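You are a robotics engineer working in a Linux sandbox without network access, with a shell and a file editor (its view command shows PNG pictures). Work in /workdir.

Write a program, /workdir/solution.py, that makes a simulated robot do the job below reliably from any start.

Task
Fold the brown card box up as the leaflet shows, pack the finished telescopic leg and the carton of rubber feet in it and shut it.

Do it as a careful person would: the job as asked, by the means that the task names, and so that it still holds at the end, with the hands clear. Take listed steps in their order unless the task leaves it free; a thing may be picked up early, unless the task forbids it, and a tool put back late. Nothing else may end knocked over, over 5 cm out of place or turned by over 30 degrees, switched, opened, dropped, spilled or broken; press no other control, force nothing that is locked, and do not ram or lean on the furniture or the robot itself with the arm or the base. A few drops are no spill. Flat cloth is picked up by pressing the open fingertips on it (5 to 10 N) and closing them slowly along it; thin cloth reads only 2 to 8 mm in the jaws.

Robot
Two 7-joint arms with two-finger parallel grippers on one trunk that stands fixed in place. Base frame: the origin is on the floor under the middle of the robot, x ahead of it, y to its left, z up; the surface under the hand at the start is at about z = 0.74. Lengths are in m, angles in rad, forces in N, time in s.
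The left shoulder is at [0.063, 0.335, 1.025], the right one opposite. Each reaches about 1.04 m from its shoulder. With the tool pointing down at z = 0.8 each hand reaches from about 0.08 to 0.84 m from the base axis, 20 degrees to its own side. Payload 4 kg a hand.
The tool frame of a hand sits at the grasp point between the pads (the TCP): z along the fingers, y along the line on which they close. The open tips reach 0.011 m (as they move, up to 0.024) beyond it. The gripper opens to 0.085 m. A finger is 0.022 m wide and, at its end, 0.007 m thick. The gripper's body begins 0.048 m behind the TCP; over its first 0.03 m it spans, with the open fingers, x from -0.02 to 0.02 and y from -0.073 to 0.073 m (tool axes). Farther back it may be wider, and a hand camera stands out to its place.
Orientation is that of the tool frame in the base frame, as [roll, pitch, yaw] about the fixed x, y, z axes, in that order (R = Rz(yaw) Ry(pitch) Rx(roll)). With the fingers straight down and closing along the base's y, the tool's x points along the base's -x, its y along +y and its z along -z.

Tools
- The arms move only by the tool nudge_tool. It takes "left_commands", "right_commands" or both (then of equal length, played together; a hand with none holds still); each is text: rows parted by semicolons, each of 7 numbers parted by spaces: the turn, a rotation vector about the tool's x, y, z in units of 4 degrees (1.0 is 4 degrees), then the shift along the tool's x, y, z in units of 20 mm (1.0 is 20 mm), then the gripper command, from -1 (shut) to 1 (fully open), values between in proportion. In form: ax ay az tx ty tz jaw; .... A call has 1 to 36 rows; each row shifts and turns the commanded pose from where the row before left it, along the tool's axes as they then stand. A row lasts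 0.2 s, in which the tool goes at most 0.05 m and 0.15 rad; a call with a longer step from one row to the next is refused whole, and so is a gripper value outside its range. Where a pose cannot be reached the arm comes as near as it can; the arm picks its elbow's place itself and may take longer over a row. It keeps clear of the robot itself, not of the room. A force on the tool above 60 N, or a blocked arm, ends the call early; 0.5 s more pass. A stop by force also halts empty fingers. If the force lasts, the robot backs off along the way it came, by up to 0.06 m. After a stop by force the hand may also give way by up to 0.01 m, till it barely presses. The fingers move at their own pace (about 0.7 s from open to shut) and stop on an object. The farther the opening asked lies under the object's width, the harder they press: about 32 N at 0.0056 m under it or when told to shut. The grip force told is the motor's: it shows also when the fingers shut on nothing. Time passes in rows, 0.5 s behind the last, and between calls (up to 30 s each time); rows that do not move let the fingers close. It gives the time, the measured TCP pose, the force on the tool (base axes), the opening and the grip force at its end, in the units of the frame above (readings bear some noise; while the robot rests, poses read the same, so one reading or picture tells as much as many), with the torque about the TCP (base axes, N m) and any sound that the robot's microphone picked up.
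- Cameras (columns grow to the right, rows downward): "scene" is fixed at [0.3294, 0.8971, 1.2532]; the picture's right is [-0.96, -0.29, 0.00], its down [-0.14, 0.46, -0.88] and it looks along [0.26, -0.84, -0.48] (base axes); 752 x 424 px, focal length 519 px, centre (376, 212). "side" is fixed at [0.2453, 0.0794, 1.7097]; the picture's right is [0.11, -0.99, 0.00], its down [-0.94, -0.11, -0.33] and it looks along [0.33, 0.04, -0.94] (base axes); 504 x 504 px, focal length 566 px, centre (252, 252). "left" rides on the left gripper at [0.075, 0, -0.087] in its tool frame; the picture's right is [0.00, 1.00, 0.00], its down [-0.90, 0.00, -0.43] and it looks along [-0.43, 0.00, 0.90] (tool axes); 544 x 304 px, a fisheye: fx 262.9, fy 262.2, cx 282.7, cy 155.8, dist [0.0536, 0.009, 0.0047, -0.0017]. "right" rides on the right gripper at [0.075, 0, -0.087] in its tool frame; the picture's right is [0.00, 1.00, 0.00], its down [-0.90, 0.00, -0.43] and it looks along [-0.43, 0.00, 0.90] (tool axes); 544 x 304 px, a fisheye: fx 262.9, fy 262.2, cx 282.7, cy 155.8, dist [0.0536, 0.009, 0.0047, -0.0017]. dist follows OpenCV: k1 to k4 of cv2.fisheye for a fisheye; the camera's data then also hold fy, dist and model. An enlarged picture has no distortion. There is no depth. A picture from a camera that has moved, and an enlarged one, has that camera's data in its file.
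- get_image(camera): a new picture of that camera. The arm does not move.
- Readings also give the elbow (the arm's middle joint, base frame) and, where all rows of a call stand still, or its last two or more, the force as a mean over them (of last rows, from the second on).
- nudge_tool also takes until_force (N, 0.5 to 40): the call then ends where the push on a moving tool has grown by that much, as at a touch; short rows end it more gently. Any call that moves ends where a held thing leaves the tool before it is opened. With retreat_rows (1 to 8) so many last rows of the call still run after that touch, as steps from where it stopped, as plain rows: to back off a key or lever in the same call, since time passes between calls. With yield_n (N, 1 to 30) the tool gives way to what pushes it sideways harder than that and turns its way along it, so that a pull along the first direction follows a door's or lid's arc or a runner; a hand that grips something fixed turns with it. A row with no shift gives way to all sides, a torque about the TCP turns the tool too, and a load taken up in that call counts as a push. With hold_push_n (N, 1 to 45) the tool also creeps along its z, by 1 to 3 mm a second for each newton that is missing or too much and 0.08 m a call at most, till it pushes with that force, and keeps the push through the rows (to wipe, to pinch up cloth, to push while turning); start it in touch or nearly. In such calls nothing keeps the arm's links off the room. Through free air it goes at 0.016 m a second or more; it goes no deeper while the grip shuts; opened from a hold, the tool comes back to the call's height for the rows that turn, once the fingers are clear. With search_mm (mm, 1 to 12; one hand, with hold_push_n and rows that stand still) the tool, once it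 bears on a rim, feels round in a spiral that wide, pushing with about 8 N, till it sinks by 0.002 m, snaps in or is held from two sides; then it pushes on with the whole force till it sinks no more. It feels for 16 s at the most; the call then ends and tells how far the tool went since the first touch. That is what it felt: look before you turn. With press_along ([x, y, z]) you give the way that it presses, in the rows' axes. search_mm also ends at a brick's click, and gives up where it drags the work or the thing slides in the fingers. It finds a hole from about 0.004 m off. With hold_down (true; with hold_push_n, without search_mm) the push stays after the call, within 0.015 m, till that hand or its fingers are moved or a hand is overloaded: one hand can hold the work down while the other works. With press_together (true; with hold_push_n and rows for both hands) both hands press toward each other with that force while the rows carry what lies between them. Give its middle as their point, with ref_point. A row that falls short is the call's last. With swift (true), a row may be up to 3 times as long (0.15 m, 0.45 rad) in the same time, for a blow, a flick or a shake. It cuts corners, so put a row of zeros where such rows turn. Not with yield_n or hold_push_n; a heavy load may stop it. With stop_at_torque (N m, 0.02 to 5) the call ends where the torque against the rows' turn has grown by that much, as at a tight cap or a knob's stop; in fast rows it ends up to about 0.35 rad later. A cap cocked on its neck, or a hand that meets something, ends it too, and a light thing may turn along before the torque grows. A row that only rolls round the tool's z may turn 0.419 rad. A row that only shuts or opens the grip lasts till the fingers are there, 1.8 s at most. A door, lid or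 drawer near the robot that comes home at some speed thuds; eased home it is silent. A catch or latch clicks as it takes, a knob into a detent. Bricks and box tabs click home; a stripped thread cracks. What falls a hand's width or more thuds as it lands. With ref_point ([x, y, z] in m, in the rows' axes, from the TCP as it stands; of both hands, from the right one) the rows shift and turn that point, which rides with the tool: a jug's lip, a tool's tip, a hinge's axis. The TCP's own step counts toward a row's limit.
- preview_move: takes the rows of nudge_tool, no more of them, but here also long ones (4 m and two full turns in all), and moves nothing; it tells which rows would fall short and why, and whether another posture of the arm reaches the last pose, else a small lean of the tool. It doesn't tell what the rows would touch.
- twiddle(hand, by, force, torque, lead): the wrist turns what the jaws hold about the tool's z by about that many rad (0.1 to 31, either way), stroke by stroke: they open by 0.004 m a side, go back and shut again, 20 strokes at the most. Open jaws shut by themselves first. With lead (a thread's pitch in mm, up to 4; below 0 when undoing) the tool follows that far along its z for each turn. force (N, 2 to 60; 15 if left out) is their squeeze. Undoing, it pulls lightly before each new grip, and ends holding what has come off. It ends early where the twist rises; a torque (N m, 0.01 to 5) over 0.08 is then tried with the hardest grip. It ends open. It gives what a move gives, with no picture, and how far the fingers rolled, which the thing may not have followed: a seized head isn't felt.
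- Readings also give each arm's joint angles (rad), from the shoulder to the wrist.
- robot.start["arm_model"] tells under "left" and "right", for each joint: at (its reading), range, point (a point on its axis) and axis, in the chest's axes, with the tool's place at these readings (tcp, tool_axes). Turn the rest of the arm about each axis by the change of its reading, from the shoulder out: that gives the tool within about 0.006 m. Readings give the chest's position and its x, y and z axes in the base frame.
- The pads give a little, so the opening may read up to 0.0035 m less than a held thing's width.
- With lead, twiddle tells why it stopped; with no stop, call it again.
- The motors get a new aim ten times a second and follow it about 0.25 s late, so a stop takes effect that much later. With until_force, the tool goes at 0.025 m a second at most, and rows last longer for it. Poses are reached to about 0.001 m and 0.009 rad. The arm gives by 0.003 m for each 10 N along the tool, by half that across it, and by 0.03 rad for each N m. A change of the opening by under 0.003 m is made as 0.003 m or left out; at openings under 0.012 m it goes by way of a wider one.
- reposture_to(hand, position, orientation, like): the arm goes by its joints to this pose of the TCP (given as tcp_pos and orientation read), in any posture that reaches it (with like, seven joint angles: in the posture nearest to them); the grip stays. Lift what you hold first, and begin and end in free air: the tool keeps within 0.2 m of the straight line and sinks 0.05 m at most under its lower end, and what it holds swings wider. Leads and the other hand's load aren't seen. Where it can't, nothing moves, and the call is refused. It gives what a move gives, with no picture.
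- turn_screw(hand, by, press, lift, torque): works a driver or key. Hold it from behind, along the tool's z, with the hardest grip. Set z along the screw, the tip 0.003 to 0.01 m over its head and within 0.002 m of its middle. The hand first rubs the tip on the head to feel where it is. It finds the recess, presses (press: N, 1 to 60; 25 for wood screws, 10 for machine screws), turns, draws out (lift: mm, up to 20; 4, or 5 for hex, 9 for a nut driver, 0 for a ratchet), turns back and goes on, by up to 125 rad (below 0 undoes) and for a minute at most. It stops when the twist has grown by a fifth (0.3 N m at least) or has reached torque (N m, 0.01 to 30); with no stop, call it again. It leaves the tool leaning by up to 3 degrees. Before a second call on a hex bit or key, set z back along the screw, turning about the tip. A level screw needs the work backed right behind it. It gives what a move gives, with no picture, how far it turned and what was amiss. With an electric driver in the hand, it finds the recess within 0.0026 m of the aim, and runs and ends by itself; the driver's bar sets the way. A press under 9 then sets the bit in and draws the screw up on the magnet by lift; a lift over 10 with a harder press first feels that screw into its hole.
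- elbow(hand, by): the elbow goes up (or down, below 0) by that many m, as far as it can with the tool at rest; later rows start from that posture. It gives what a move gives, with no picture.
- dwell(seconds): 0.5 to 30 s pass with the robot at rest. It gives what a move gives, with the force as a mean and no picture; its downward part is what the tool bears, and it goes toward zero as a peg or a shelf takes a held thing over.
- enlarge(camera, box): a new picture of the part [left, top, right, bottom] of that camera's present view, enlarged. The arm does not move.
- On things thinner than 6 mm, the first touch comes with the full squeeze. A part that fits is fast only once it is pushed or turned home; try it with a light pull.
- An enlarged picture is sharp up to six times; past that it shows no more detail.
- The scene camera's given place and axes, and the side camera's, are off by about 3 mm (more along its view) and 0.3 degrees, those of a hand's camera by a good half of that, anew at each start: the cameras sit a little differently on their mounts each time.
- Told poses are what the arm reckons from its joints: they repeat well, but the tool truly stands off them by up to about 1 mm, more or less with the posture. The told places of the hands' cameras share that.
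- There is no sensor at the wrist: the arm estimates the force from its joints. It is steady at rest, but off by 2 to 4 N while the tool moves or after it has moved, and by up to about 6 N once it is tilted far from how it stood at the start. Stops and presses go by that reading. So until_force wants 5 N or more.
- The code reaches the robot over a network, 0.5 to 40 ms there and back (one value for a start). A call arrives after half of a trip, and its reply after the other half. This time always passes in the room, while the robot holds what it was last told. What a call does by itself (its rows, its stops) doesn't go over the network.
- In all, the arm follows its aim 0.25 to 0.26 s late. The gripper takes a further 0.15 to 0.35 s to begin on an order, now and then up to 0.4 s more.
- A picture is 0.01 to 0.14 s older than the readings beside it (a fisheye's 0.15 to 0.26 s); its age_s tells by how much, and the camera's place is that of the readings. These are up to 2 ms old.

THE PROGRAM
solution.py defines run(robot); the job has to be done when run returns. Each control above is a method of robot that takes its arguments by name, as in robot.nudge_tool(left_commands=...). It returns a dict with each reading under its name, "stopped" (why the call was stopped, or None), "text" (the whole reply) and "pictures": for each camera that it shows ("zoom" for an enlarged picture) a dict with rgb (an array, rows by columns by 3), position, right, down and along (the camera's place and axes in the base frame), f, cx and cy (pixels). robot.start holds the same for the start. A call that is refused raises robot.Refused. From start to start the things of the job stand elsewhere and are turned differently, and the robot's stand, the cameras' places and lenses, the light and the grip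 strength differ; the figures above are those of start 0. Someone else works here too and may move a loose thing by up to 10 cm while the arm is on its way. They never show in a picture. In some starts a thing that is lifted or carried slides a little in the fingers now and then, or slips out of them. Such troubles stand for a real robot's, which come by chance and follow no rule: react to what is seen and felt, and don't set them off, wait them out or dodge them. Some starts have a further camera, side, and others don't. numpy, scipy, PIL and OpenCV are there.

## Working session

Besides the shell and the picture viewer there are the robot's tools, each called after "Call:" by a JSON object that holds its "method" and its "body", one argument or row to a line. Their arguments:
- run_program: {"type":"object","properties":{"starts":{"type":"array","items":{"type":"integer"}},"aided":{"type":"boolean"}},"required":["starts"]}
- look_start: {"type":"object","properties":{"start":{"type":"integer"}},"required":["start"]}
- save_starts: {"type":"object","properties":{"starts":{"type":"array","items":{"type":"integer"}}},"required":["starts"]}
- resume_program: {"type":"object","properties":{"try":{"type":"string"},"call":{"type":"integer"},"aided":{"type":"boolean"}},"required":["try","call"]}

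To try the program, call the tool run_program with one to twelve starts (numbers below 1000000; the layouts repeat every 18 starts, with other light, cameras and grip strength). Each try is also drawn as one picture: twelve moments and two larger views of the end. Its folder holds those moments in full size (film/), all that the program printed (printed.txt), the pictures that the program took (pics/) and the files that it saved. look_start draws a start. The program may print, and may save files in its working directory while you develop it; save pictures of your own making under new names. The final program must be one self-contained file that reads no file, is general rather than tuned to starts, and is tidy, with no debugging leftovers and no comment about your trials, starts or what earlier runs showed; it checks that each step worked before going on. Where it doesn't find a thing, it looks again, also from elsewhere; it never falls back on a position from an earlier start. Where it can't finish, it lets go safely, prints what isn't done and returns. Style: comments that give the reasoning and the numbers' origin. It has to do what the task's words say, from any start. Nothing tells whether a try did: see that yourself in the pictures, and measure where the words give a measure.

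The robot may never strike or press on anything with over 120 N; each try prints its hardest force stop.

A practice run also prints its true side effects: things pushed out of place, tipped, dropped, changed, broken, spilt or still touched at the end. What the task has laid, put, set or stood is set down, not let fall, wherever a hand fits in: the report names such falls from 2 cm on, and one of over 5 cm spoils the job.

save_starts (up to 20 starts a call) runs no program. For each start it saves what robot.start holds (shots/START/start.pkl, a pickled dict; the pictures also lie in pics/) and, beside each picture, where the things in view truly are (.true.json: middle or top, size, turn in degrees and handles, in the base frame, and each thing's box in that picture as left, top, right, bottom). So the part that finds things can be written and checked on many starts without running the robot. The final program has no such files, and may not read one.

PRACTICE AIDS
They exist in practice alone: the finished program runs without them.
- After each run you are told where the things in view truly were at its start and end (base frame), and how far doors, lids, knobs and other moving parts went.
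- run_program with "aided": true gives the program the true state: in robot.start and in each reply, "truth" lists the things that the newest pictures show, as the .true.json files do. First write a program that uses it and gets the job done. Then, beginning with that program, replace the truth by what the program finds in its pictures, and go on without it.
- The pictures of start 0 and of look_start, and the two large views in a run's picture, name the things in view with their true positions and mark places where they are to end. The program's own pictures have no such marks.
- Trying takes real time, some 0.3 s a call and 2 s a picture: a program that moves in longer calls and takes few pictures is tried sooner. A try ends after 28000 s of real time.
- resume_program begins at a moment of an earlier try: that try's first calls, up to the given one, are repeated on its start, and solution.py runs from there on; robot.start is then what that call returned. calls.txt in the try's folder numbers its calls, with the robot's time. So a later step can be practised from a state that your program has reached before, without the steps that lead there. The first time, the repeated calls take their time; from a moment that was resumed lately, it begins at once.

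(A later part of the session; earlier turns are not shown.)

View /workdir/m_side0.png

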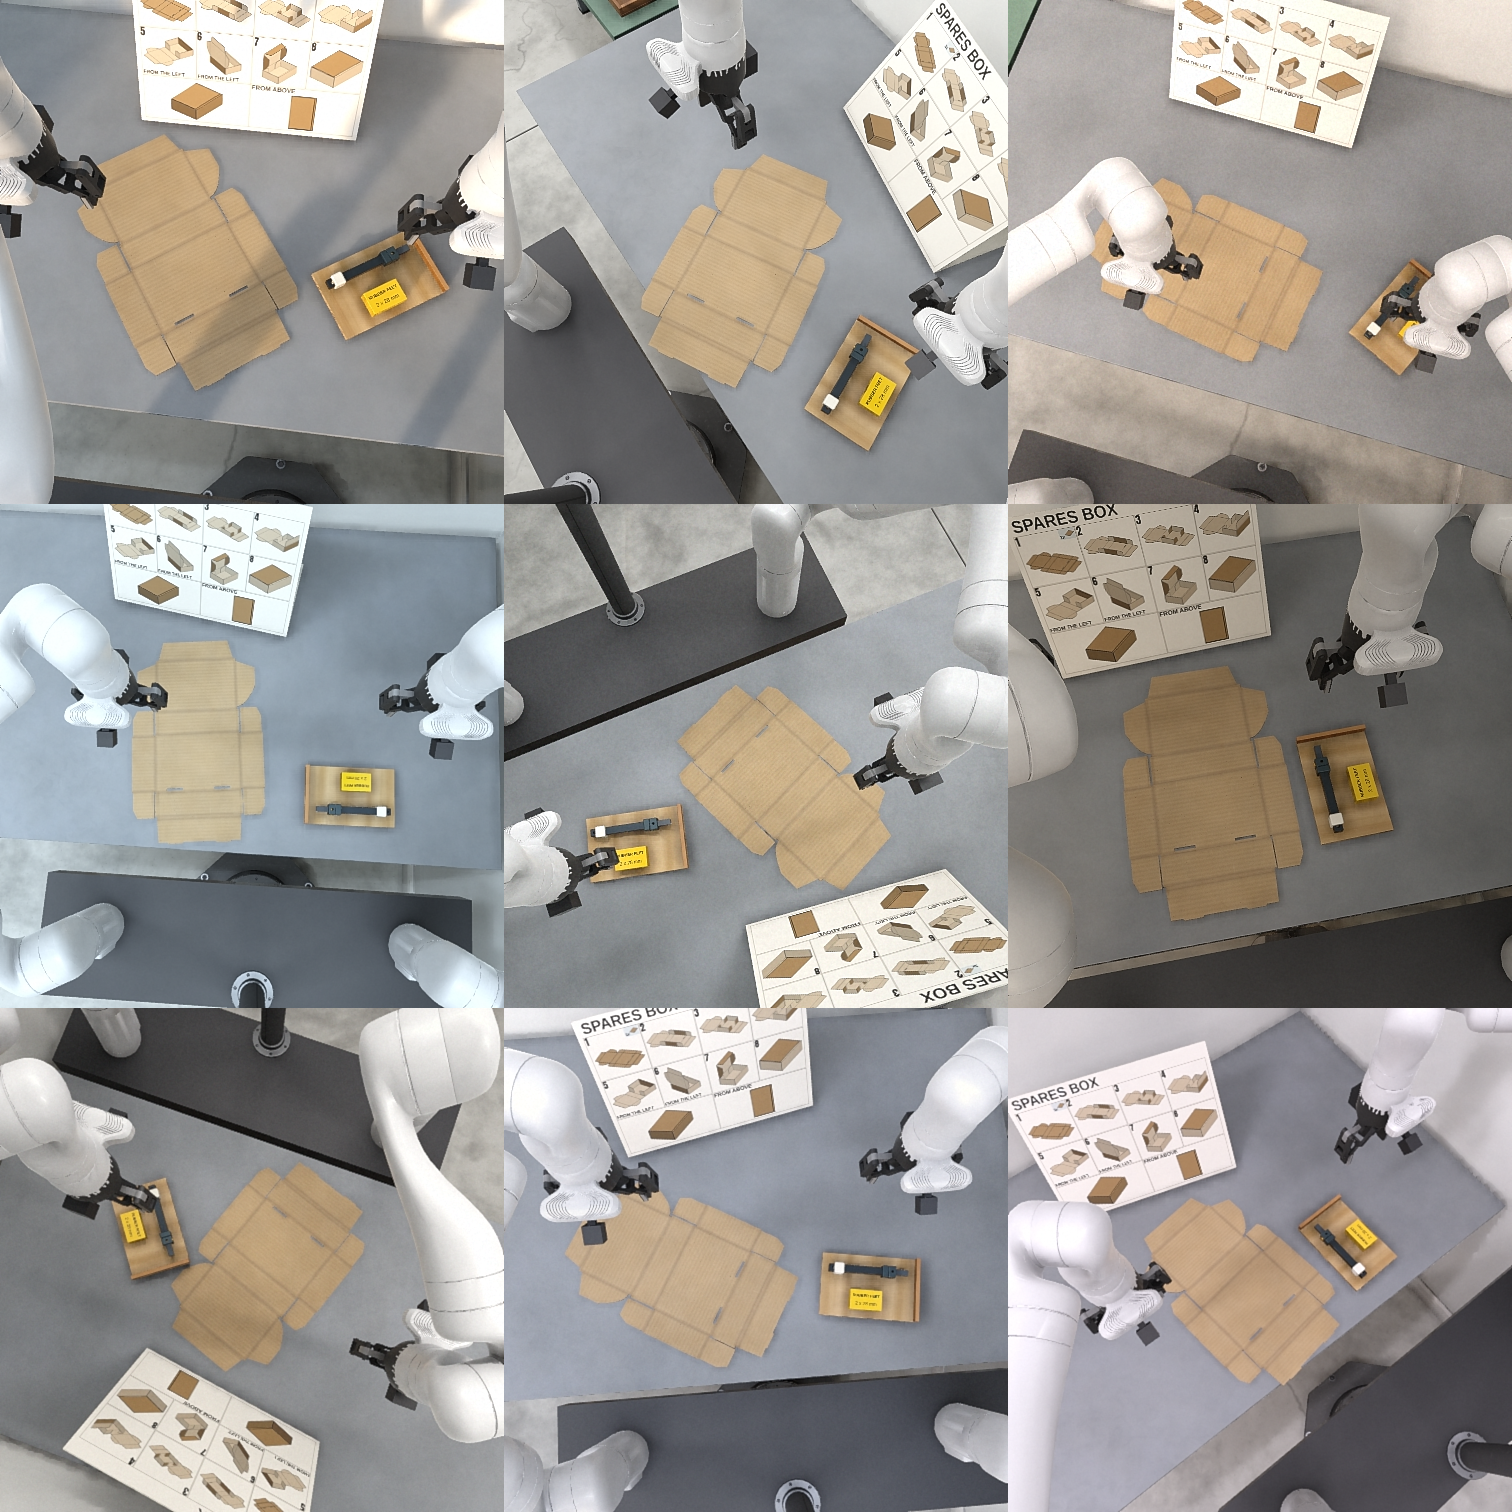

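View /workdir/m_scene1.png

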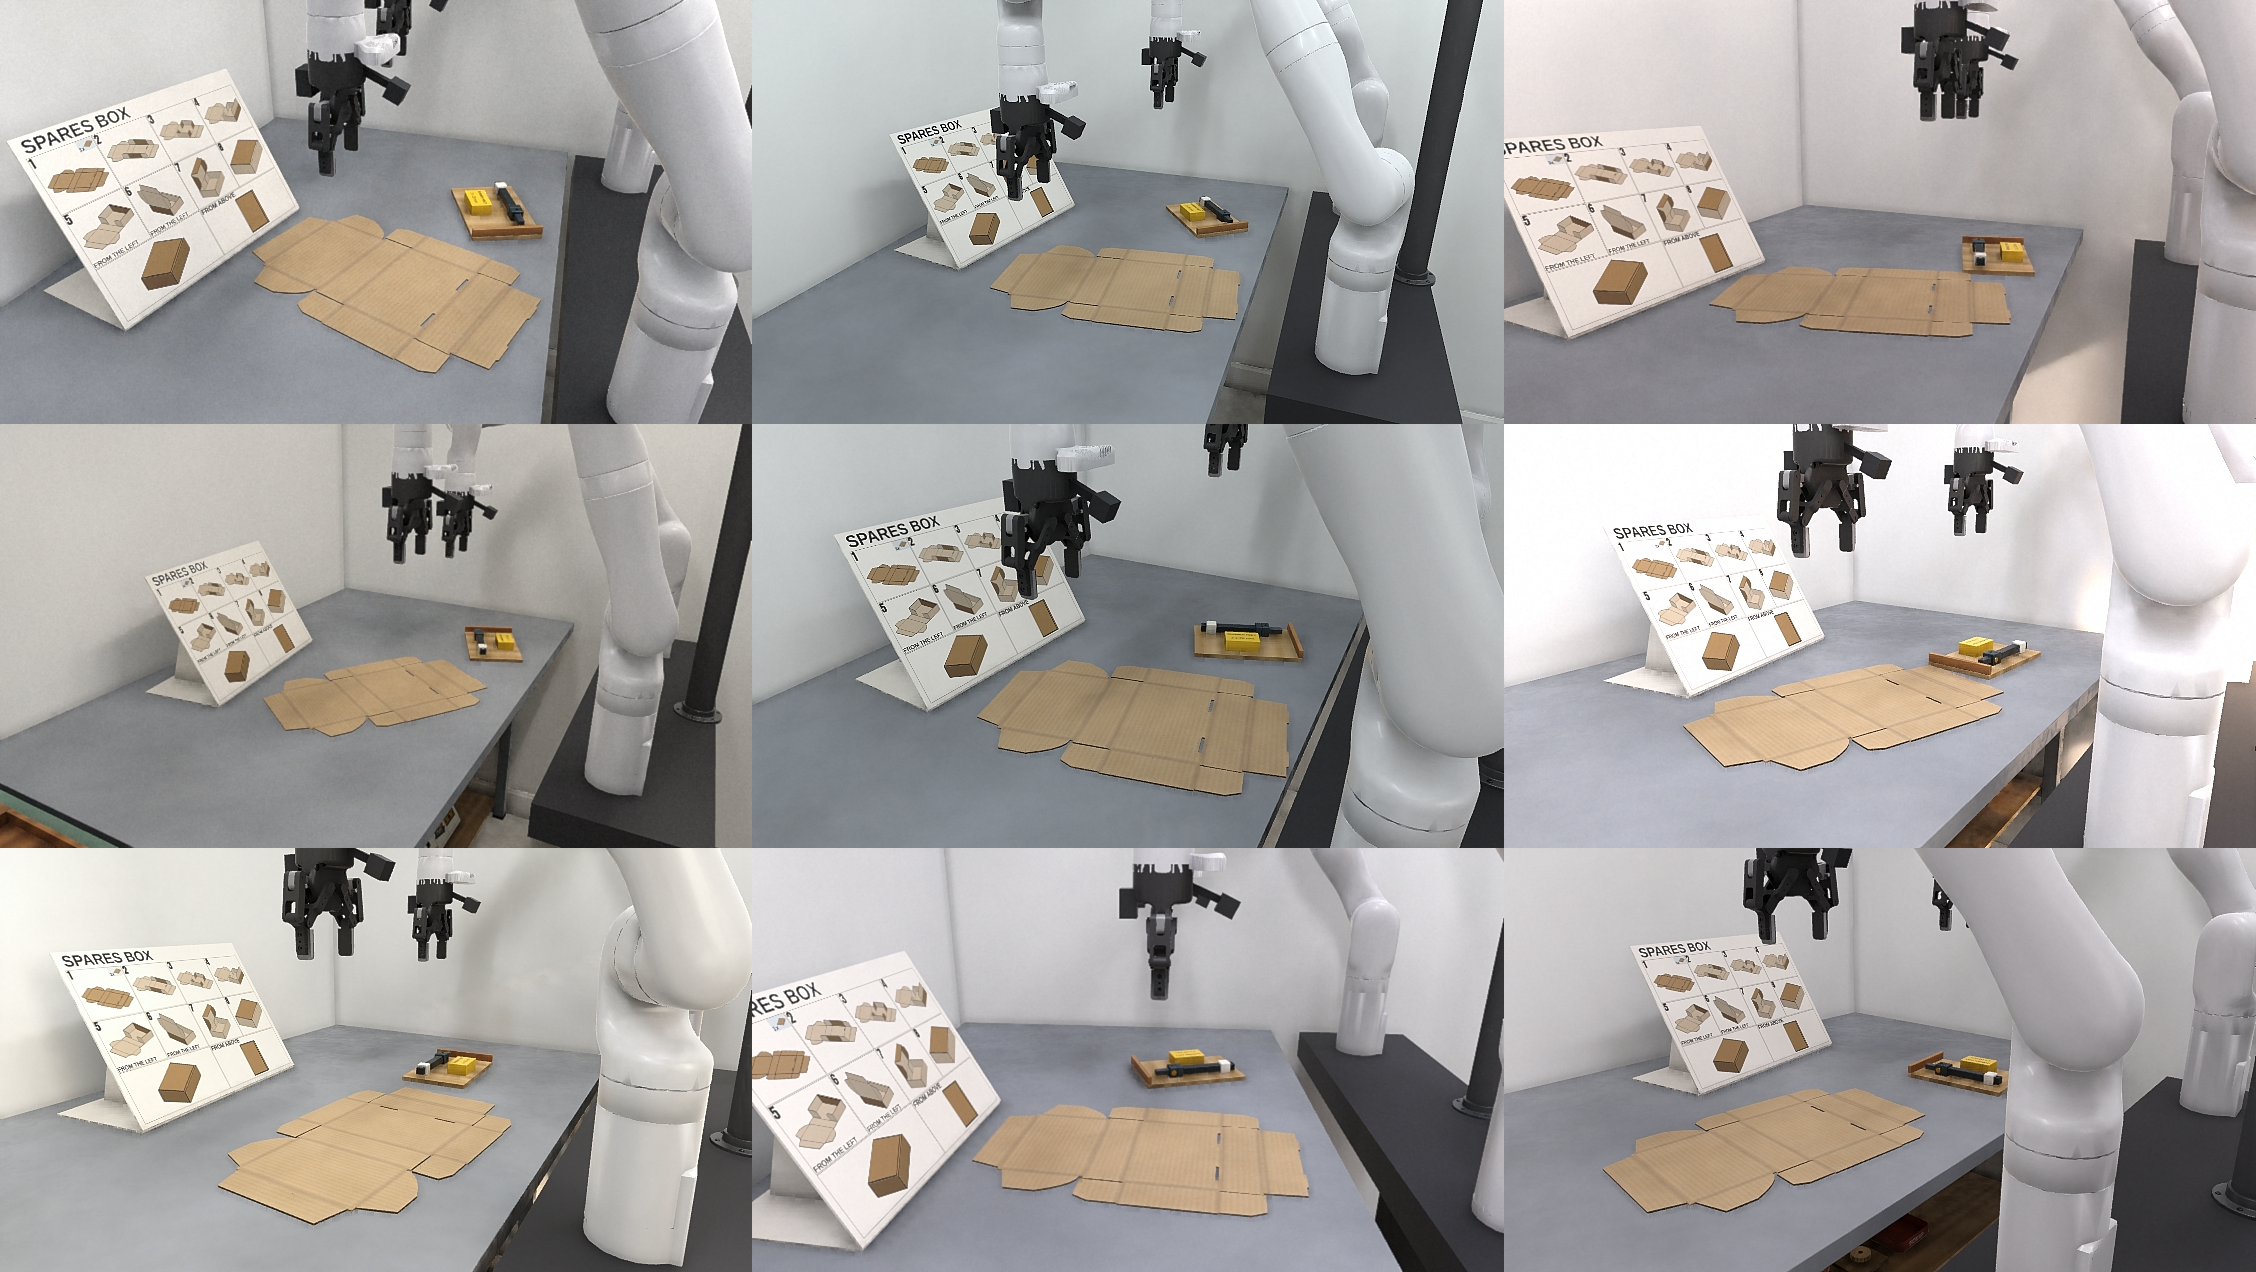

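```bash
cd /workdir; python3 -c "
import json,glob,pickle
for s in range(18):
    d={}
    for f in glob.glob(f'shots/{s}/pics/*.true.json'):
        for t in json.load(open(f))['things']:
            d[t['name']]=t
    b=d['brown card box']; l=d['finished telescopic leg']; c=d['carton of rubber feet']; o=d.get('order board',{})
    st=pickle.load(open(f'shots/{s}/start.pkl','rb'))
    print(s,b['centre'][:2],b['yaw'],'|',l['centre'][:2],l['yaw'],'|',c['centre'][:2],'|',o.get('centre'),o.get('yaw'),'|',st['left_tcp_pos'],st['right_tcp_pos'],st['chest position'],st['chest axes'][0], list(st['pictures'])[3:])
    for k in d:
        if not k.startswith('brown') and k not in ('finished telescopic leg','carton of rubber feet','order board'): print('    ',d[k])
    if s==3:
        for k in d:
            if k.startswith('brown'): d[k].pop('box',0); print('    ',d[k])
"
cat > solution.py <<'E'
from PIL import Image
def run(robot):
    def z(cam,box,name):
        r=robot.enlarge(camera=cam,box=box)
        p=r['pictures']['zoom']; print(name,{k:v for k,v in p.items() if k!='rgb'},p['rgb'].shape)
        Image.fromarray(p['rgb']).save(name+'.png')
    z('side',[0,0,140,110],'l0')
    z('side',[130,0,270,110],'l1')
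    z('side',[0,60,140,170],'l2')
    z('side',[130,50,270,160],'l3')
    z('side',[95,150,345,430],'b0')
    z('side',[110,310,310,430],'b1')
    z('side',[100,155,300,275],'b2')
    z('side',[280,210,400,350],'o')
    print(dir(robot))
E
```

```text
0 [0.522, 0.211] -55.0 | [0.57, -0.09] -58.0 | [0.516, -0.119] | [0.546, -0.112, 0.752] -148.0 | [0.5142, 0.3597, 1.0643] [0.5242, -0.1406, 1.0337] [-0.0001, -0.0001, 1.0249] [1.0, 0.0004, 0.0] ['side']
1 [0.38, 0.163] -61.0 | [0.449, -0.098] 22.0 | [0.469, -0.157] | [0.467, -0.126, 0.752] -68.0 | [0.4584, 0.2929, 1.0631] [0.5237, -0.1447, 1.0121] [0.0, -0.0, 1.0248] [1.0, 0.0, 0.0] ['side']
2 [0.564, 0.173] -9.0 | [0.588, -0.169] -26.0 | [0.557, -0.223] | [0.579, -0.2, 0.752] -116.0 | [0.483, 0.2487, 1.016] [0.5108, -0.1871, 1.0138] [0.0, 0.0, 1.0247] [1.0, 0.0004, 0.0] ['side']
3 [0.427, 0.155] -84.0 | [0.339, -0.197] 91.0 | [0.401, -0.199] | [0.371, -0.19, 0.752] 1.0 | [0.4831, 0.2487, 1.0126] [0.4887, -0.2376, 1.0589] [0.0001, -0.0, 1.0248] [1.0, 0.0004, 0.0] ['side']
     {'name': 'brown card box', 'centre': [0.427, 0.155, 0.741], 'size': [0.193, 0.133, 0.003], 'yaw': -84.0, 'tilt': 0, 'foot_top_z': [0.74, 0.743]}
     {'name': 'brown card box inside', 'top': [0.429, 0.155, 0.743], 'size': [0.166, 0.096], 'yaw': -84.0}
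     {'name': 'brown card box left back ear', 'centre': [0.506, 0.287, 0.741], 'handles': [[0.53, 0.279, 0.741]], 'moves': 'turns', 'axis': [0.1, -0.99, 0.0], 'pivot': [0.477, 0.284, 0.741], 'now': 0.0, 'shut_open': [90.0, 0.0]}
     {'name': 'brown card box left side', 'centre': [0.414, 0.277, 0.741], 'moves': 'turns', 'axis': [0.99, 0.1, 0.0], 'pivot': [0.417, 0.251, 0.741], 'now': 0.0, 'shut_open': [90.0, 0.0]}
     {'name': 'brown card box back wall', 'centre': [0.52, 0.164, 0.741], 'moves': 'turns', 'axis': [0.1, -0.99, 0.0], 'pivot': [0.493, 0.162, 0.741], 'now': -0.0, 'shut_open': [90.0, 0.0]}
     {'name': 'brown card box left lid wing', 'centre': [0.599, 0.285, 0.741], 'handles': [[0.61, 0.304, 0.741]], 'moves': 'turns', 'axis': [0.99, 0.1, 0.0], 'pivot': [0.598, 0.265, 0.741], 'now': 0.0, 'shut_open': [90.0, 0.0]}
     {'name': 'brown card box lid', 'centre': [0.607, 0.174, 0.741], 'moves': 'turns', 'axis': [0.1, -0.99, 0.0], 'pivot': [0.546, 0.167, 0.741], 'now': -0.0, 'shut_open': [90.0, 0.0]}
     {'name': 'brown card box left front ear', 'centre': [0.322, 0.267, 0.741], 'handles': [[0.301, 0.255, 0.741]], 'moves': 'turns', 'axis': [-0.1, 0.99, 0.0], 'pivot': [0.351, 0.271, 0.741], 'now': -0.0, 'shut_open': [90.0, 0.0]}
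     {'name': 'brown card box front wall', 'centre': [0.334, 0.145, 0.741], 'moves': 'turns', 'axis': [-0.1, 0.99, 0.0], 'pivot': [0.361, 0.148, 0.741], 'now': -0.0, 'shut_open': [90.0, 0.0]}
     {'name': 'brown card box wall top', 'centre': [0.305, 0.142, 0.741], 'moves': 'turns', 'axis': [-0.1, 0.99, 0.0], 'pivot': [0.308, 0.142, 0.741], 'now': -0.0, 'shut_open': [90.0, 0.0]}
     {'name': 'brown card box right back ear', 'centre': [0.532, 0.042, 0.741], 'handles': [[0.554, 0.049, 0.741]], 'moves': 'turns', 'axis': [0.1, -0.99, 0.0], 'pivot': [0.503, 0.038, 0.741], 'now': 0.0, 'shut_open': [90.0, 0.0]}
     {'name': 'brown card box lid flap', 'centre': [0.69, 0.182, 0.741], 'handles': [[0.705, 0.184, 0.741]], 'moves': 'turns', 'axis': [0.1, -0.99, 0.0], 'pivot': [0.668, 0.18, 0.741], 'now': 0.0, 'shut_open': [90.0, 0.0]}
     {'name': 'brown card box right side', 'centre': [0.44, 0.032, 0.741], 'moves': 'turns', 'axis': [-0.99, -0.1, 0.0], 'pivot': [0.437, 0.059, 0.741], 'now': 0.0, 'shut_open': [90.0, 0.0]}
4 [0.415, 0.147] -67.0 | [0.424, -0.157] 75.0 | [0.483, -0.177] | [0.457, -0.159, 0.752] -15.0 | [0.5453, 0.3102, 0.9915] [0.4995, -0.2132, 0.973] [0.0001, 0.0002, 1.0245] [1.0, 0.0, 0.0] ['side']
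     {'name': 'box leaflet', 'centre': [0.819, 0.177, 0.873], 'size': [0.42, 0.193, 0.265], 'yaw': -98.0, 'tilt': 0, 'foot_top_z': [0.74, 1.005], 'box': [49, 184, 342, 416]}
5 [0.401, 0.141] -90.0 | [0.399, -0.071] 1.0 | [0.397, -0.133] | [0.406, -0.103, 0.752] -89.0 | [0.5694, 0.392, 0.9731] [0.4501, -0.0927, 1.0555] [-0.0, -0.0, 1.0247] [1.0, 0.0004, 0.0] ['side']
     {'name': 'box leaflet', 'centre': [0.826, 0.182, 0.873], 'size': [0.42, 0.193, 0.265], 'yaw': -86.0, 'tilt': 0, 'foot_top_z': [0.74, 1.005], 'box': [-5, 185, 285, 431]}
6 [0.397, 0.184] -109.0 | [0.432, -0.084] 37.0 | [0.465, -0.136] | [0.455, -0.106, 0.752] -53.0 | [0.5457, 0.4033, 1.0042] [0.4512, -0.0897, 1.0584] [-0.0, -0.0001, 1.025] [1.0, 0.0, 0.0] ['side']
     {'name': 'box leaflet', 'centre': [0.828, 0.177, 0.873], 'size': [0.42, 0.193, 0.265], 'yaw': -98.0, 'tilt': 0, 'foot_top_z': [0.74, 1.005], 'box': [-18, 179, 281, 407]}
7 [0.394, 0.157] -30.0 | [0.385, -0.185] -99.0 | [0.324, -0.172] | [0.352, -0.186, 0.752] 171.0 | [0.4824, 0.2503, 1.0782] [0.5057, -0.199, 1.0049] [-0.0001, -0.0, 1.025] [1.0, 0.0004, 0.0] ['side']
8 [0.463, 0.151] -81.0 | [0.431, -0.073] 3.0 | [0.43, -0.136] | [0.439, -0.105, 0.752] -87.0 | [0.5176, 0.3543, 0.9773] [0.5191, -0.1602, 0.9925] [0.0002, -0.0001, 1.0248] [1.0, 0.0004, 0.0] ['side']
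9 [0.395, 0.182] -107.0 | [0.283, -0.127] 113.0 | [0.342, -0.106] | None None | [0.4975, 0.2177, 0.9743] [0.5266, -0.1328, 1.0293] [0.0002, 0.0, 1.0248] [1.0, 0.0004, 0.0] ['side']
10 [0.43, 0.217] -82.0 | [0.377, -0.178] 128.0 | [0.429, -0.143] | [0.399, -0.153, 0.752] 38.0 | [0.5679, 0.3888, 0.9846] [0.5156, -0.1711, 1.0235] [-0.0, 0.0001, 1.0249] [1.0, 0.0, 0.0] ['side']
11 [0.515, 0.115] -74.0 | [0.445, -0.154] -74.0 | [0.385, -0.167] | [0.416, -0.169, 0.752] -163.0 | [0.4395, 0.1365, 1.0418] [0.4959, -0.2224, 1.0294] [0.0, -0.0002, 1.0247] [1.0, 0.0004, 0.0] ['side']
12 [0.535, 0.185] -35.0 | [0.457, -0.14] -66.0 | [0.399, -0.162] | [0.431, -0.159, 0.752] -156.0 | [0.4739, 0.266, 1.0669] [0.5292, -0.1225, 0.9965] [0.0001, -0.0, 1.0248] [1.0, 0.0004, 0.0] ['side']
13 [0.378, 0.11] -76.0 | [0.379, -0.23] -156.0 | [0.358, -0.172] | [0.36, -0.204, 0.752] 114.0 | [0.4922, 0.2299, 0.9864] [0.4225, -0.181, 1.0801] [-0.0001, -0.0, 1.0247] [1.0, 0.0, 0.0] ['side']
14 [0.479, 0.122] -19.0 | [0.405, -0.173] 84.0 | [0.467, -0.184] | [0.438, -0.171, 0.752] -6.0 | [0.4861, 0.244, 0.989] [0.5015, -0.2103, 0.9862] [0.0001, 0.0001, 1.0248] [1.0, 0.0004, 0.0] ['side']
15 [0.409, 0.184] -3.0 | [0.492, -0.14] -87.0 | [0.43, -0.139] | [0.461, -0.148, 0.752] -177.0 | [0.4633, 0.2848, 1.0152] [0.517, -0.169, 0.9829] [-0.0, -0.0, 1.0248] [1.0, 0.0004, 0.0] ['side']
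16 [0.469, 0.199] -95.0 | [0.434, -0.114] 19.0 | [0.45, -0.174] | [0.45, -0.143, 0.752] -71.0 | [0.4978, 0.2171, 0.998] [0.5095, -0.1891, 0.9782] [0.0001, 0.0002, 1.0249] [1.0, 0.0004, 0.0] ['side']
17 [0.527, 0.188] -7.0 | [0.462, -0.165] 4.0 | [0.462, -0.227] | [0.47, -0.196, 0.752] -86.0 | [0.4931, 0.2284, 1.0492] [0.5055, -0.2005, 1.0427] [-0.0001, 0.0, 1.0248] [1.0, 0.0, 0.0] ['side']
```

Call:
{"method": "run_program", "body": {
  "starts": [5],
  "aided": true
}}

```text
start 5: the program ran to its end; ended at 1 s after 8 calls; force stops 0; side effects: none; picture: runs/002_start5/film.png
truly, at the start (base frame, m): brown card box middle [0.401, 0.141, 0.741], turned -90.0 degrees; finished telescopic leg middle [0.399, -0.071, 0.76], turned 1.0 degrees; brown card box inside top [0.403, 0.141, 0.743], turned -90.0 degrees; carton of rubber feet middle [0.397, -0.133, 0.76], turned 1.0 degrees; brown card box left lid wing middle [0.586, 0.251, 0.741], turned to 0.0 degrees (shut 90.0, open 0.0); brown card box left back ear middle [0.494, 0.263, 0.741], turned to 0.0 degrees (shut 90.0, open 0.0); order board middle [0.406, -0.103, 0.752], turned -89.0 degrees; brown card box left side middle [0.402, 0.264, 0.741], turned to 0.0 degrees (shut 90.0, open 0.0); brown card box right back ear middle [0.493, 0.017, 0.741], turned to 0.0 degrees (shut 90.0, open 0.0); brown card box right side middle [0.401, 0.017, 0.741], turned to 0.0 degrees (shut 90.0, open 0.0); brown card box lid middle [0.583, 0.14, 0.741], turned to -0.0 degrees (shut 90.0, open 0.0); brown card box back wall middle [0.495, 0.14, 0.741], turned to -0.0 degrees (shut 90.0, open 0.0); brown card box lid flap middle [0.666, 0.139, 0.741], turned to 0.0 degrees (shut 90.0,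 open 0.0); box leaflet middle [0.826, 0.182, 0.873], turned -86.0 degrees; brown card box right front ear middle [0.308, 0.018, 0.741], turned to -0.0 degrees (shut 90.0, open 0.0); brown card box right lid wing middle [0.585, 0.028, 0.741], turned to 0.0 degrees (shut 90.0, open 0.0)
truly, at the end (base frame, m): brown card box middle [0.401, 0.141, 0.741], turned -90.0 degrees; finished telescopic leg middle [0.399, -0.071, 0.76], turned 1.0 degrees; brown card box inside top [0.403, 0.141, 0.743], turned -90.0 degrees; carton of rubber feet middle [0.397, -0.133, 0.76], turned 1.0 degrees; brown card box left lid wing middle [0.586, 0.251, 0.741], turned to 0.0 degrees (shut 90.0, open 0.0); brown card box left back ear middle [0.494, 0.263, 0.741], turned to 0.0 degrees (shut 90.0, open 0.0); order board middle [0.406, -0.103, 0.752], turned -89.0 degrees; brown card box left side middle [0.402, 0.264, 0.741], turned to 0.0 degrees (shut 90.0, open 0.0); brown card box right back ear middle [0.493, 0.017, 0.741], turned to 0.0 degrees (shut 90.0, open 0.0); brown card box right side middle [0.401, 0.017, 0.741], turned to 0.0 degrees (shut 90.0, open 0.0); brown card box lid middle [0.583, 0.14, 0.741], turned to -0.0 degrees (shut 90.0, open 0.0); brown card box back wall middle [0.495, 0.14, 0.741], turned to -0.0 degrees (shut 90.0, open 0.0); brown card box lid flap middle [0.666, 0.139, 0.741], turned to 0.0 degrees (shut 90.0, open 0.0); box leaflet middle [0.826, 0.182, 0.873], turned -86.0 degrees; brown card box right front ear middle [0.308, 0.018, 0.741], turned to -0.0 degrees (shut 90.0, open 0.0); brown card box right lid wing middle [0.585, 0.028, 0.741], turned to 0.0 degrees (shut 90.0, open 0.0)
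truly, parts that move: brown card box left lid wing turns from 90 (shut) to 0 (open) degrees: 0 at the start, 0 to 0 on the way, 0 at the end; brown card box left back ear turns from 90 (shut) to 0 (open) degrees: 0 at the start, 0 to 0 on the way, 0 at the end; brown card box left side turns from 90 (shut) to 0 (open) degrees: 0 at the start, 0 to 0 on the way, 0 at the end; brown card box right back ear turns from 90 (shut) to 0 (open) degrees: 0 at the start, 0 to 0 on the way, 0 at the end; brown card box right side turns from 90 (shut) to 0 (open) degrees: 0 at the start, 0 to 0 on the way, 0 at the end; brown card box lid turns from 90 (shut) to 0 (open) degrees: -0 at the start, -0 to -0 on the way, -0 at the end; brown card box back wall turns from 90 (shut) to 0 (open) degrees: -0 at the start, -0 to -0 on the way, -0 at the end; brown card box lid flap turns from 90 (shut) to 0 (open) degrees: 0 at the start, 0 to 0 on the way, 0 at the end
l0 {'position': array([0.105 , 0.1036, 1.708 ]), 'right': array([-0.1766, -0.9843,  0.    ]), 'down': array([-0.9128,  0.1638, -0.3741]), 'along': array([ 0.3683, -0.0661, -0.9274]), 'f': 2019.3, 'cx': 907.2, 'cy': 907.2, 'age_s': 0.045} (504, 504, 3)
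l1 {'position': array([0.105 , 0.1036, 1.708 ]), 'right': array([-0.1766, -0.9843,  0.    ]), 'down': array([-0.9128,  0.1638, -0.3741]), 'along': array([ 0.3683, -0.0661, -0.9274]), 'f': 2019.3, 'cx': 439.2, 'cy': 907.2, 'age_s': 0.042} (504, 504, 3)
l2 {'position': array([0.105 , 0.1036, 1.708 ]), 'right': array([-0.1766, -0.9843,  0.    ]), 'down': array([-0.9128,  0.1638, -0.3741]), 'along': array([ 0.3683, -0.0661, -0.9274]), 'f': 2019.3, 'cx': 907.2, 'cy': 745.2, 'age_s': 0.017} (504, 504, 3)
l3 {'position': array([0.105 , 0.1036, 1.708 ]), 'right': array([-0.1766, -0.9843,  0.    ]), 'down': array([-0.9128,  0.1638, -0.3741]), 'along': array([ 0.3683, -0.0661, -0.9274]), 'f': 2019.3, 'cx': 439.2, 'cy': 781.2, 'age_s': 0.034} (504, 504, 3)
b0 {'position': array([0.105 , 0.1036, 1.708 ]), 'right': array([-0.1766, -0.9843,  0.    ]), 'down': array([-0.9128,  0.1638, -0.3741]), 'along': array([ 0.3683, -0.0661, -0.9274]), 'f': 1009.6, 'cx': 309.6, 'cy': 183.6, 'age_s': 0.031} (504, 504, 3)
b1 {'position': array([0.105 , 0.1036, 1.708 ]), 'right': array([-0.1766, -0.9843,  0.    ]), 'down': array([-0.9128,  0.1638, -0.3741]), 'along': array([ 0.3683, -0.0661, -0.9274]), 'f': 1413.5, 'cx': 357.8, 'cy': -45.4, 'age_s': 0.048} (504, 504, 3)
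b2 {'position': array([0.105 , 0.1036, 1.708 ]), 'right': array([-0.1766, -0.9843,  0.    ]), 'down': array([-0.9128,  0.1638, -0.3741]), 'along': array([ 0.3683, -0.0661, -0.9274]), 'f': 1413.5, 'cx': 383.0, 'cy': 345.2, 'age_s': 0.043} (504, 504, 3)
o {'position': array([0.105 , 0.1036, 1.708 ]), 'right': array([-0.1766, -0.9843,  0.    ]), 'down': array([-0.9128,  0.1638, -0.3741]), 'along': array([ 0.3683, -0.0661, -0.9274]), 'f': 2019.3, 'cx': -64.8, 'cy': 151.2, 'age_s': 0.037} (504, 504, 3)
['Refused', '__class__', '__delattr__', '__dict__', '__dir__', '__doc__', '__eq__', '__firstlineno__', '__format__', '__ge__', '__getattr__', '__getattribute__', '__getstate__', '__gt__', '__hash__', '__init__', '__init_subclass__', '__le__', '__lt__', '__module__', '__ne__', '__new__', '__reduce__', '__reduce_ex__', '__repr__', '__setattr__', '__sizeof__', '__static_attributes__', '__str__', '__subclasshook__', '__weakref__', '_answer', '_n', 'start']
```

```bash
cd /workdir; ls runs/* runs/*/pics; cd runs/002_start5; cat calls.txt | head; python3 -c "
from PIL import Image
im=Image.new('RGB',(1512,1512))
for i,n in enumerate(['l0','l1','l2','l3']):
    im.paste(Image.open(n+'.png').resize((756,756),Image.LANCZOS),((i%2)*756,(i//2)*756))
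im.save('/workdir/v1.png')
im=Image.new('RGB',(1512,1512))
for i,n in enumerate(['b0','b1','b2','o']):
    im.paste(Image.open(n+'.png').resize((756,756),Image.LANCZOS),((i%2)*756,(i//2)*756))
im.save('/workdir/v2.png')
"
```

```text
runs/002_start5:
b0.png
b1.png
b2.png
calls.txt
film
film.png
l0.png
l1.png
l2.png
l3.png
o.png
pics
printed.txt
solution.py

runs/002_start5/pics:
000_left.json
000_left.png
000_right.json
000_right.png
000_scene.json
000_scene.png
000_side.json
000_side.png
001_zoom.json
001_zoom.png
002_zoom.json
002_zoom.png
003_zoom.json
003_zoom.png
004_zoom.json
004_zoom.png
005_zoom.json
005_zoom.png
006_zoom.json
006_zoom.png
007_zoom.json
007_zoom.png
008_zoom.json
008_zoom.png
1 0.0 s enlarge
2 0.2 s enlarge
3 0.3 s enlarge
4 0.5 s enlarge
5 0.6 s enlarge
6 0.7 s enlarge
7 0.9 s enlarge
8 1.1 s enlarge
```

View /workdir/v1.png

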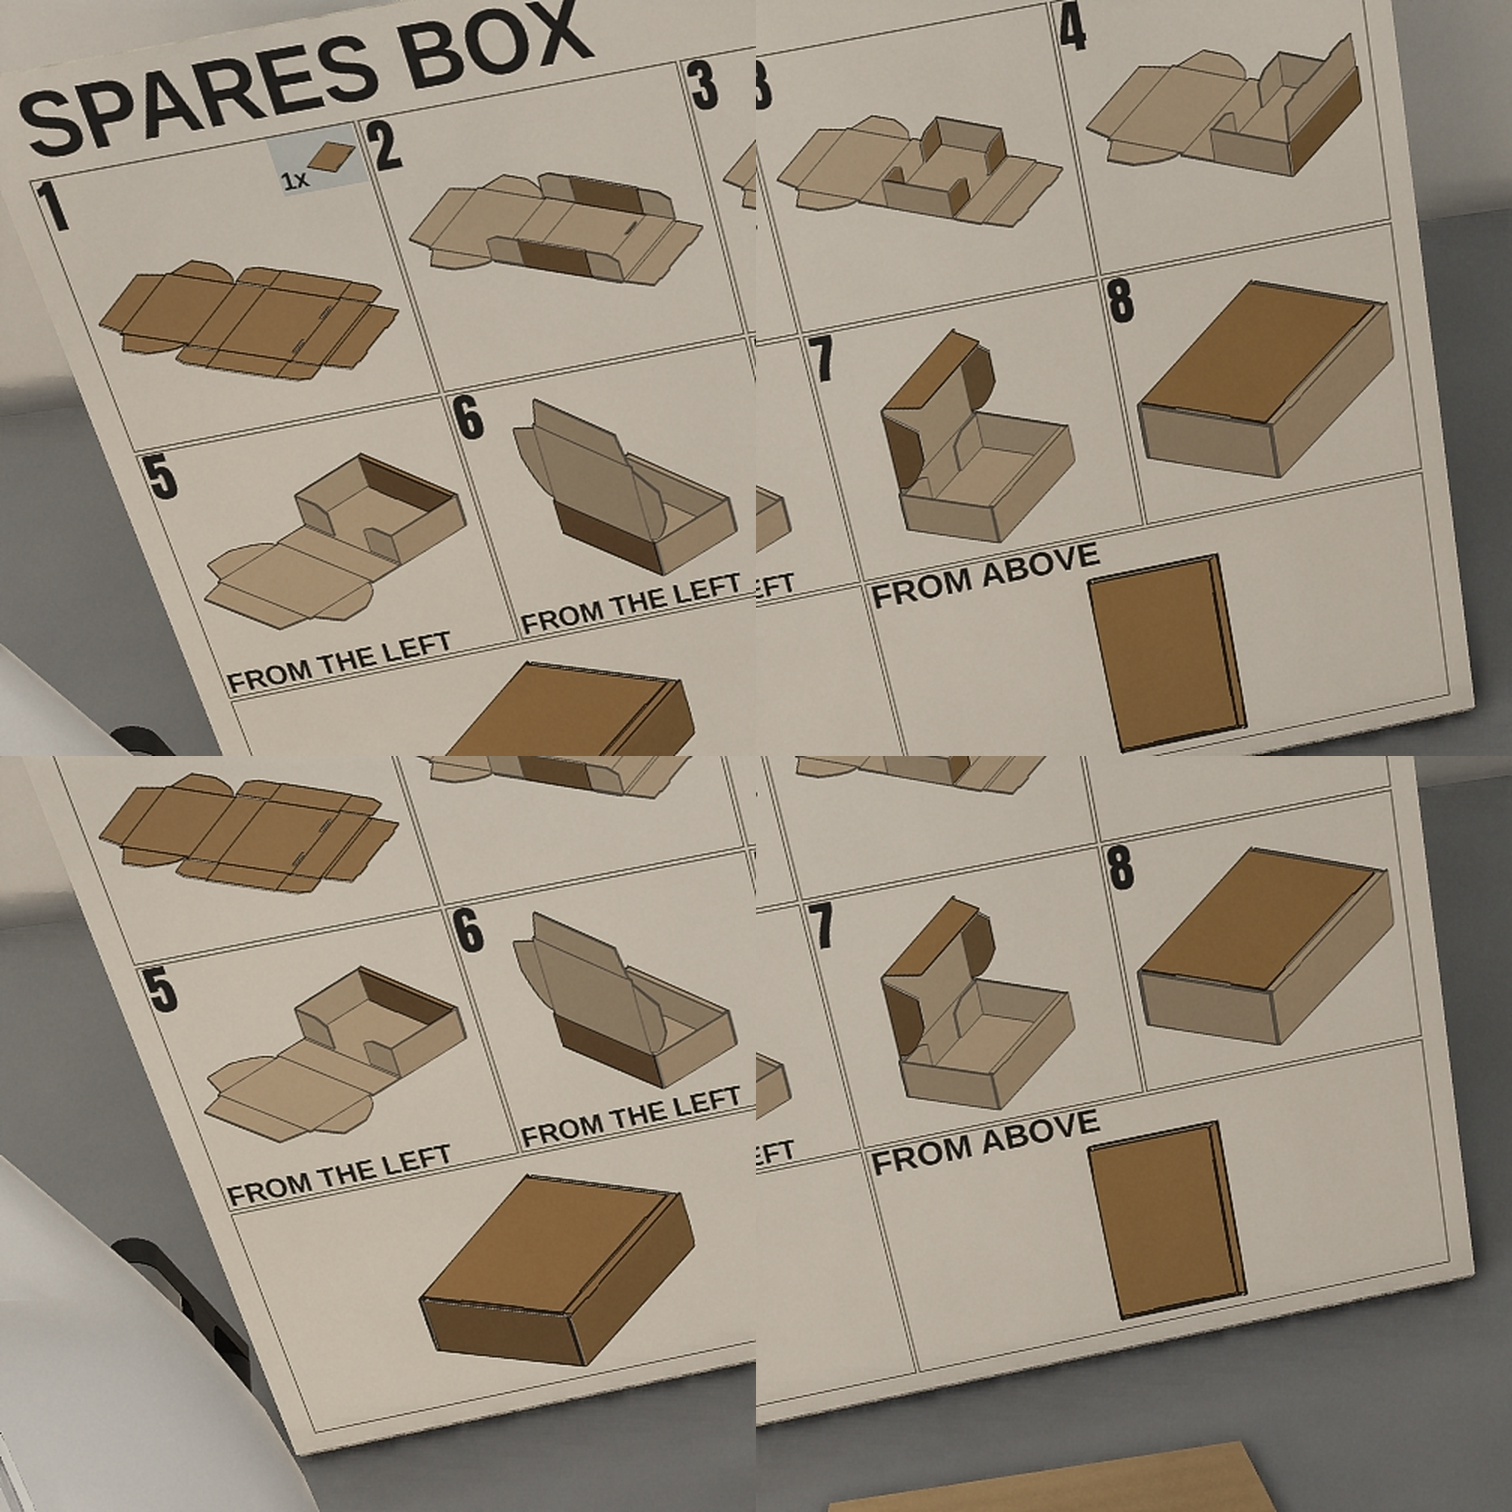

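View /workdir/v2.png

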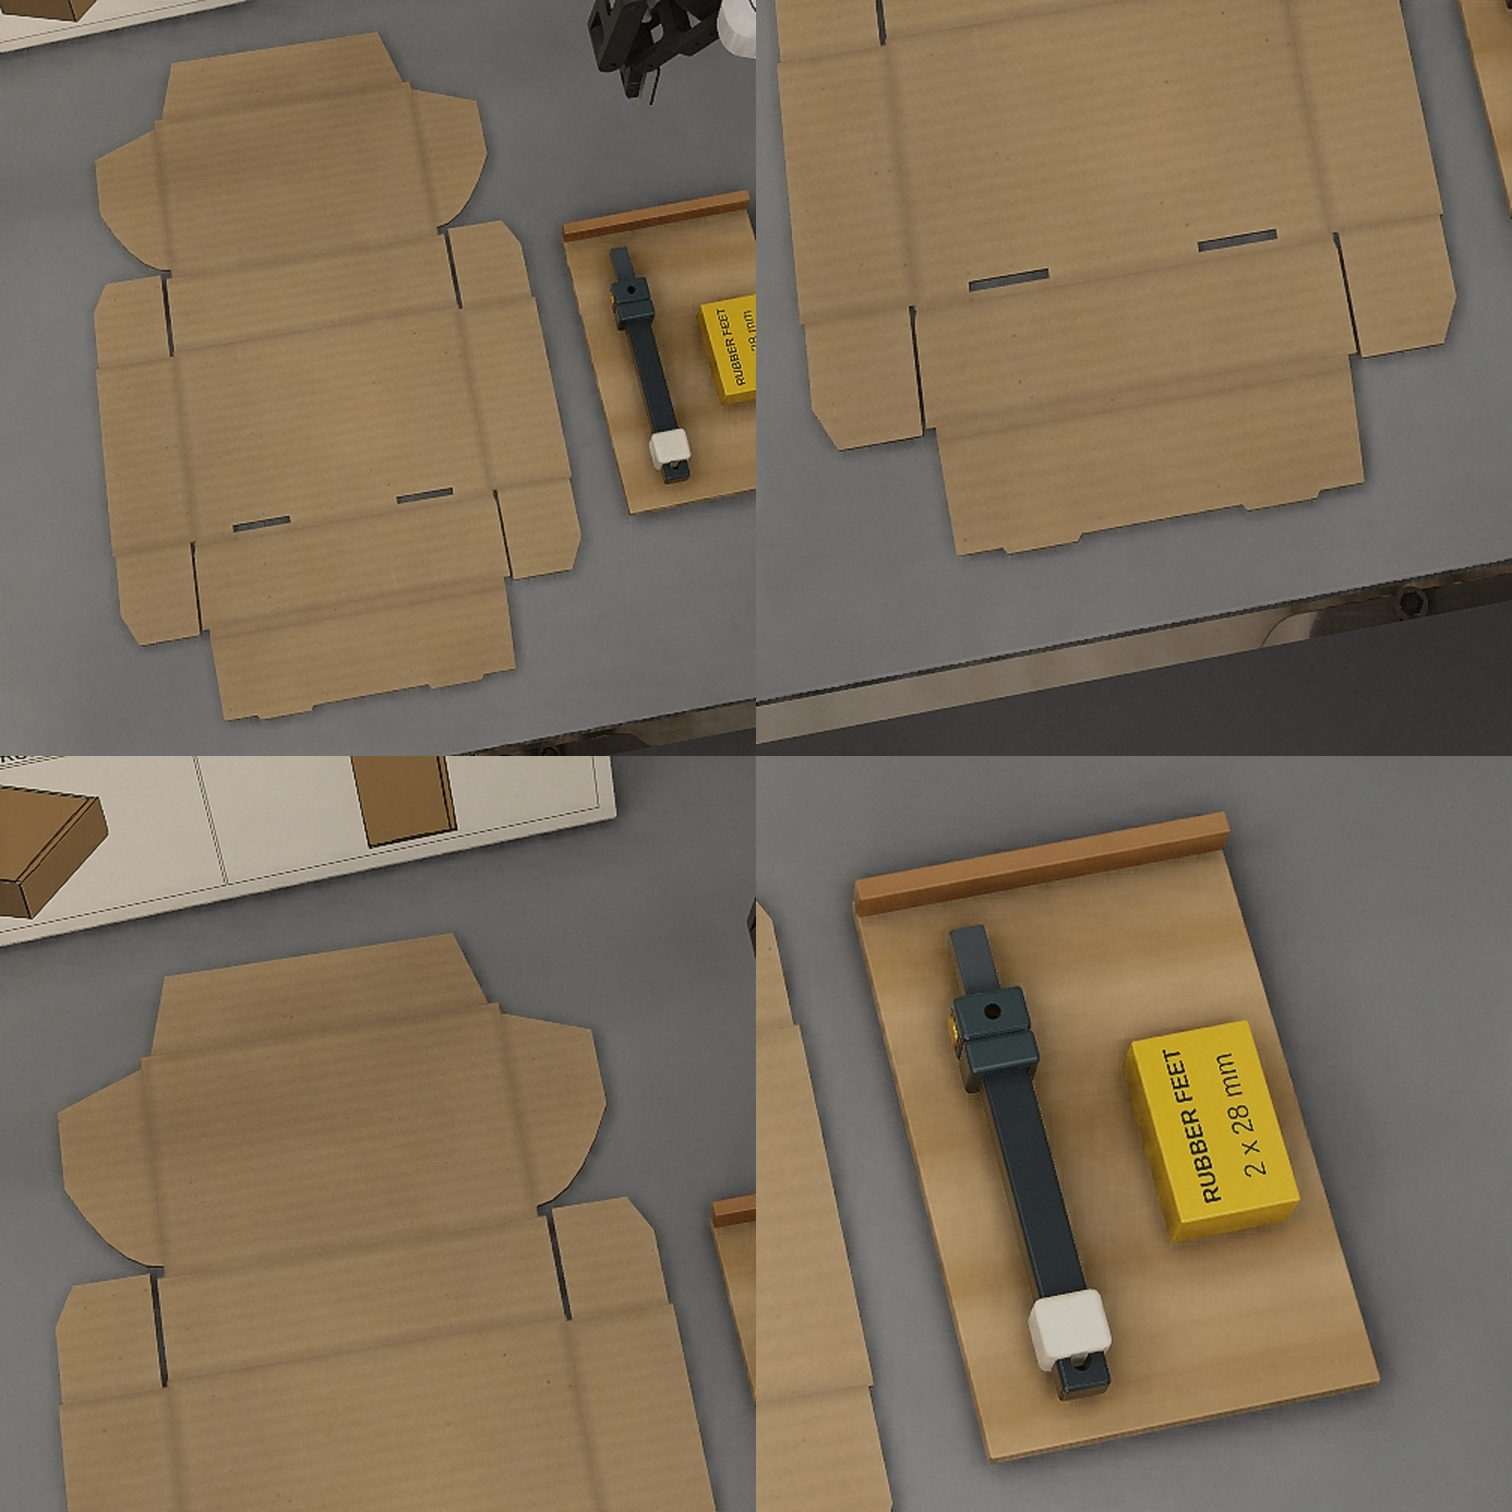

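```bash
cd /workdir; pip list 2>/dev/null | head -30; which gcc g++ cc; cat > rect.py <<'E'
import numpy as np, cv2, json
from PIL import Image
def load(p):
    c=json.load(open(p+'.json')); c['rgb']=np.array(Image.open(p+'.png').convert('RGB')); return c
def proj(c,P):
    d=P-np.array(c['position']); x=d@np.array(c['right']); y=d@np.array(c['down']); z=d@np.array(c['along'])
    if c.get('model')=='fisheye':
        r=np.hypot(x,y); th=np.arctan2(r,z); k=c['dist']; t2=th*th
        s=th*(1+t2*(k[0]+t2*(k[1]+t2*(k[2]+t2*k[3]))))/np.maximum(r,1e-9)
        return np.stack([c['cx']+c['f']*x*s,c['cy']+c['fy']*y*s],-1)
    return np.stack([c['cx']+c['f']*x/z,c['cy']+c['f']*y/z],-1)
if __name__=='__main__':
    c=load('runs/002_start5/pics/005_zoom')
    S=3000
    u=np.arange(-0.2,0.31,1/S); v=np.arange(0.17,-0.17,-1/S)
    U,V=np.meshgrid(u,v); a=np.radians(-0.3)
    P=np.stack([0.401+U*np.cos(a)-V*np.sin(a),0.141+U*np.sin(a)+V*np.cos(a),0*U+0.743],-1)
    m=(proj(c,P)-0.5).astype(np.float32)
    im=cv2.remap(c['rgb'],m[...,0],m[...,1],cv2.INTER_CUBIC)
    im=np.clip(im*1.4,0,255).astype(np.uint8)
    for x in np.arange(-0.2,0.31,0.02):
        X=int(round((x+0.2)*S)); im[:,X]=im[:,X]*0.7; cv2.putText(im,'%d'%round(x*1000),(X+2,12),0,0.4,(0,0,255))
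    for y in np.arange(-0.16,0.17,0.02):
        Y=int(round((0.17-y)*S)); im[Y]=im[Y]*0.7; cv2.putText(im,'%d'%round(y*1000),(2,Y-2),0,0.4,(0,0,255))
    Image.fromarray(im).save('v1.png')
E
python3 rect.py
```

```text
which: no gcc in (/usr/local/sbin:/usr/local/bin:/usr/sbin:/usr/bin:/sbin:/bin)
which: no g++ in (/usr/local/sbin:/usr/local/bin:/usr/sbin:/usr/bin:/sbin:/bin)
which: no cc in (/usr/local/sbin:/usr/local/bin:/usr/sbin:/usr/bin:/sbin:/bin)
```

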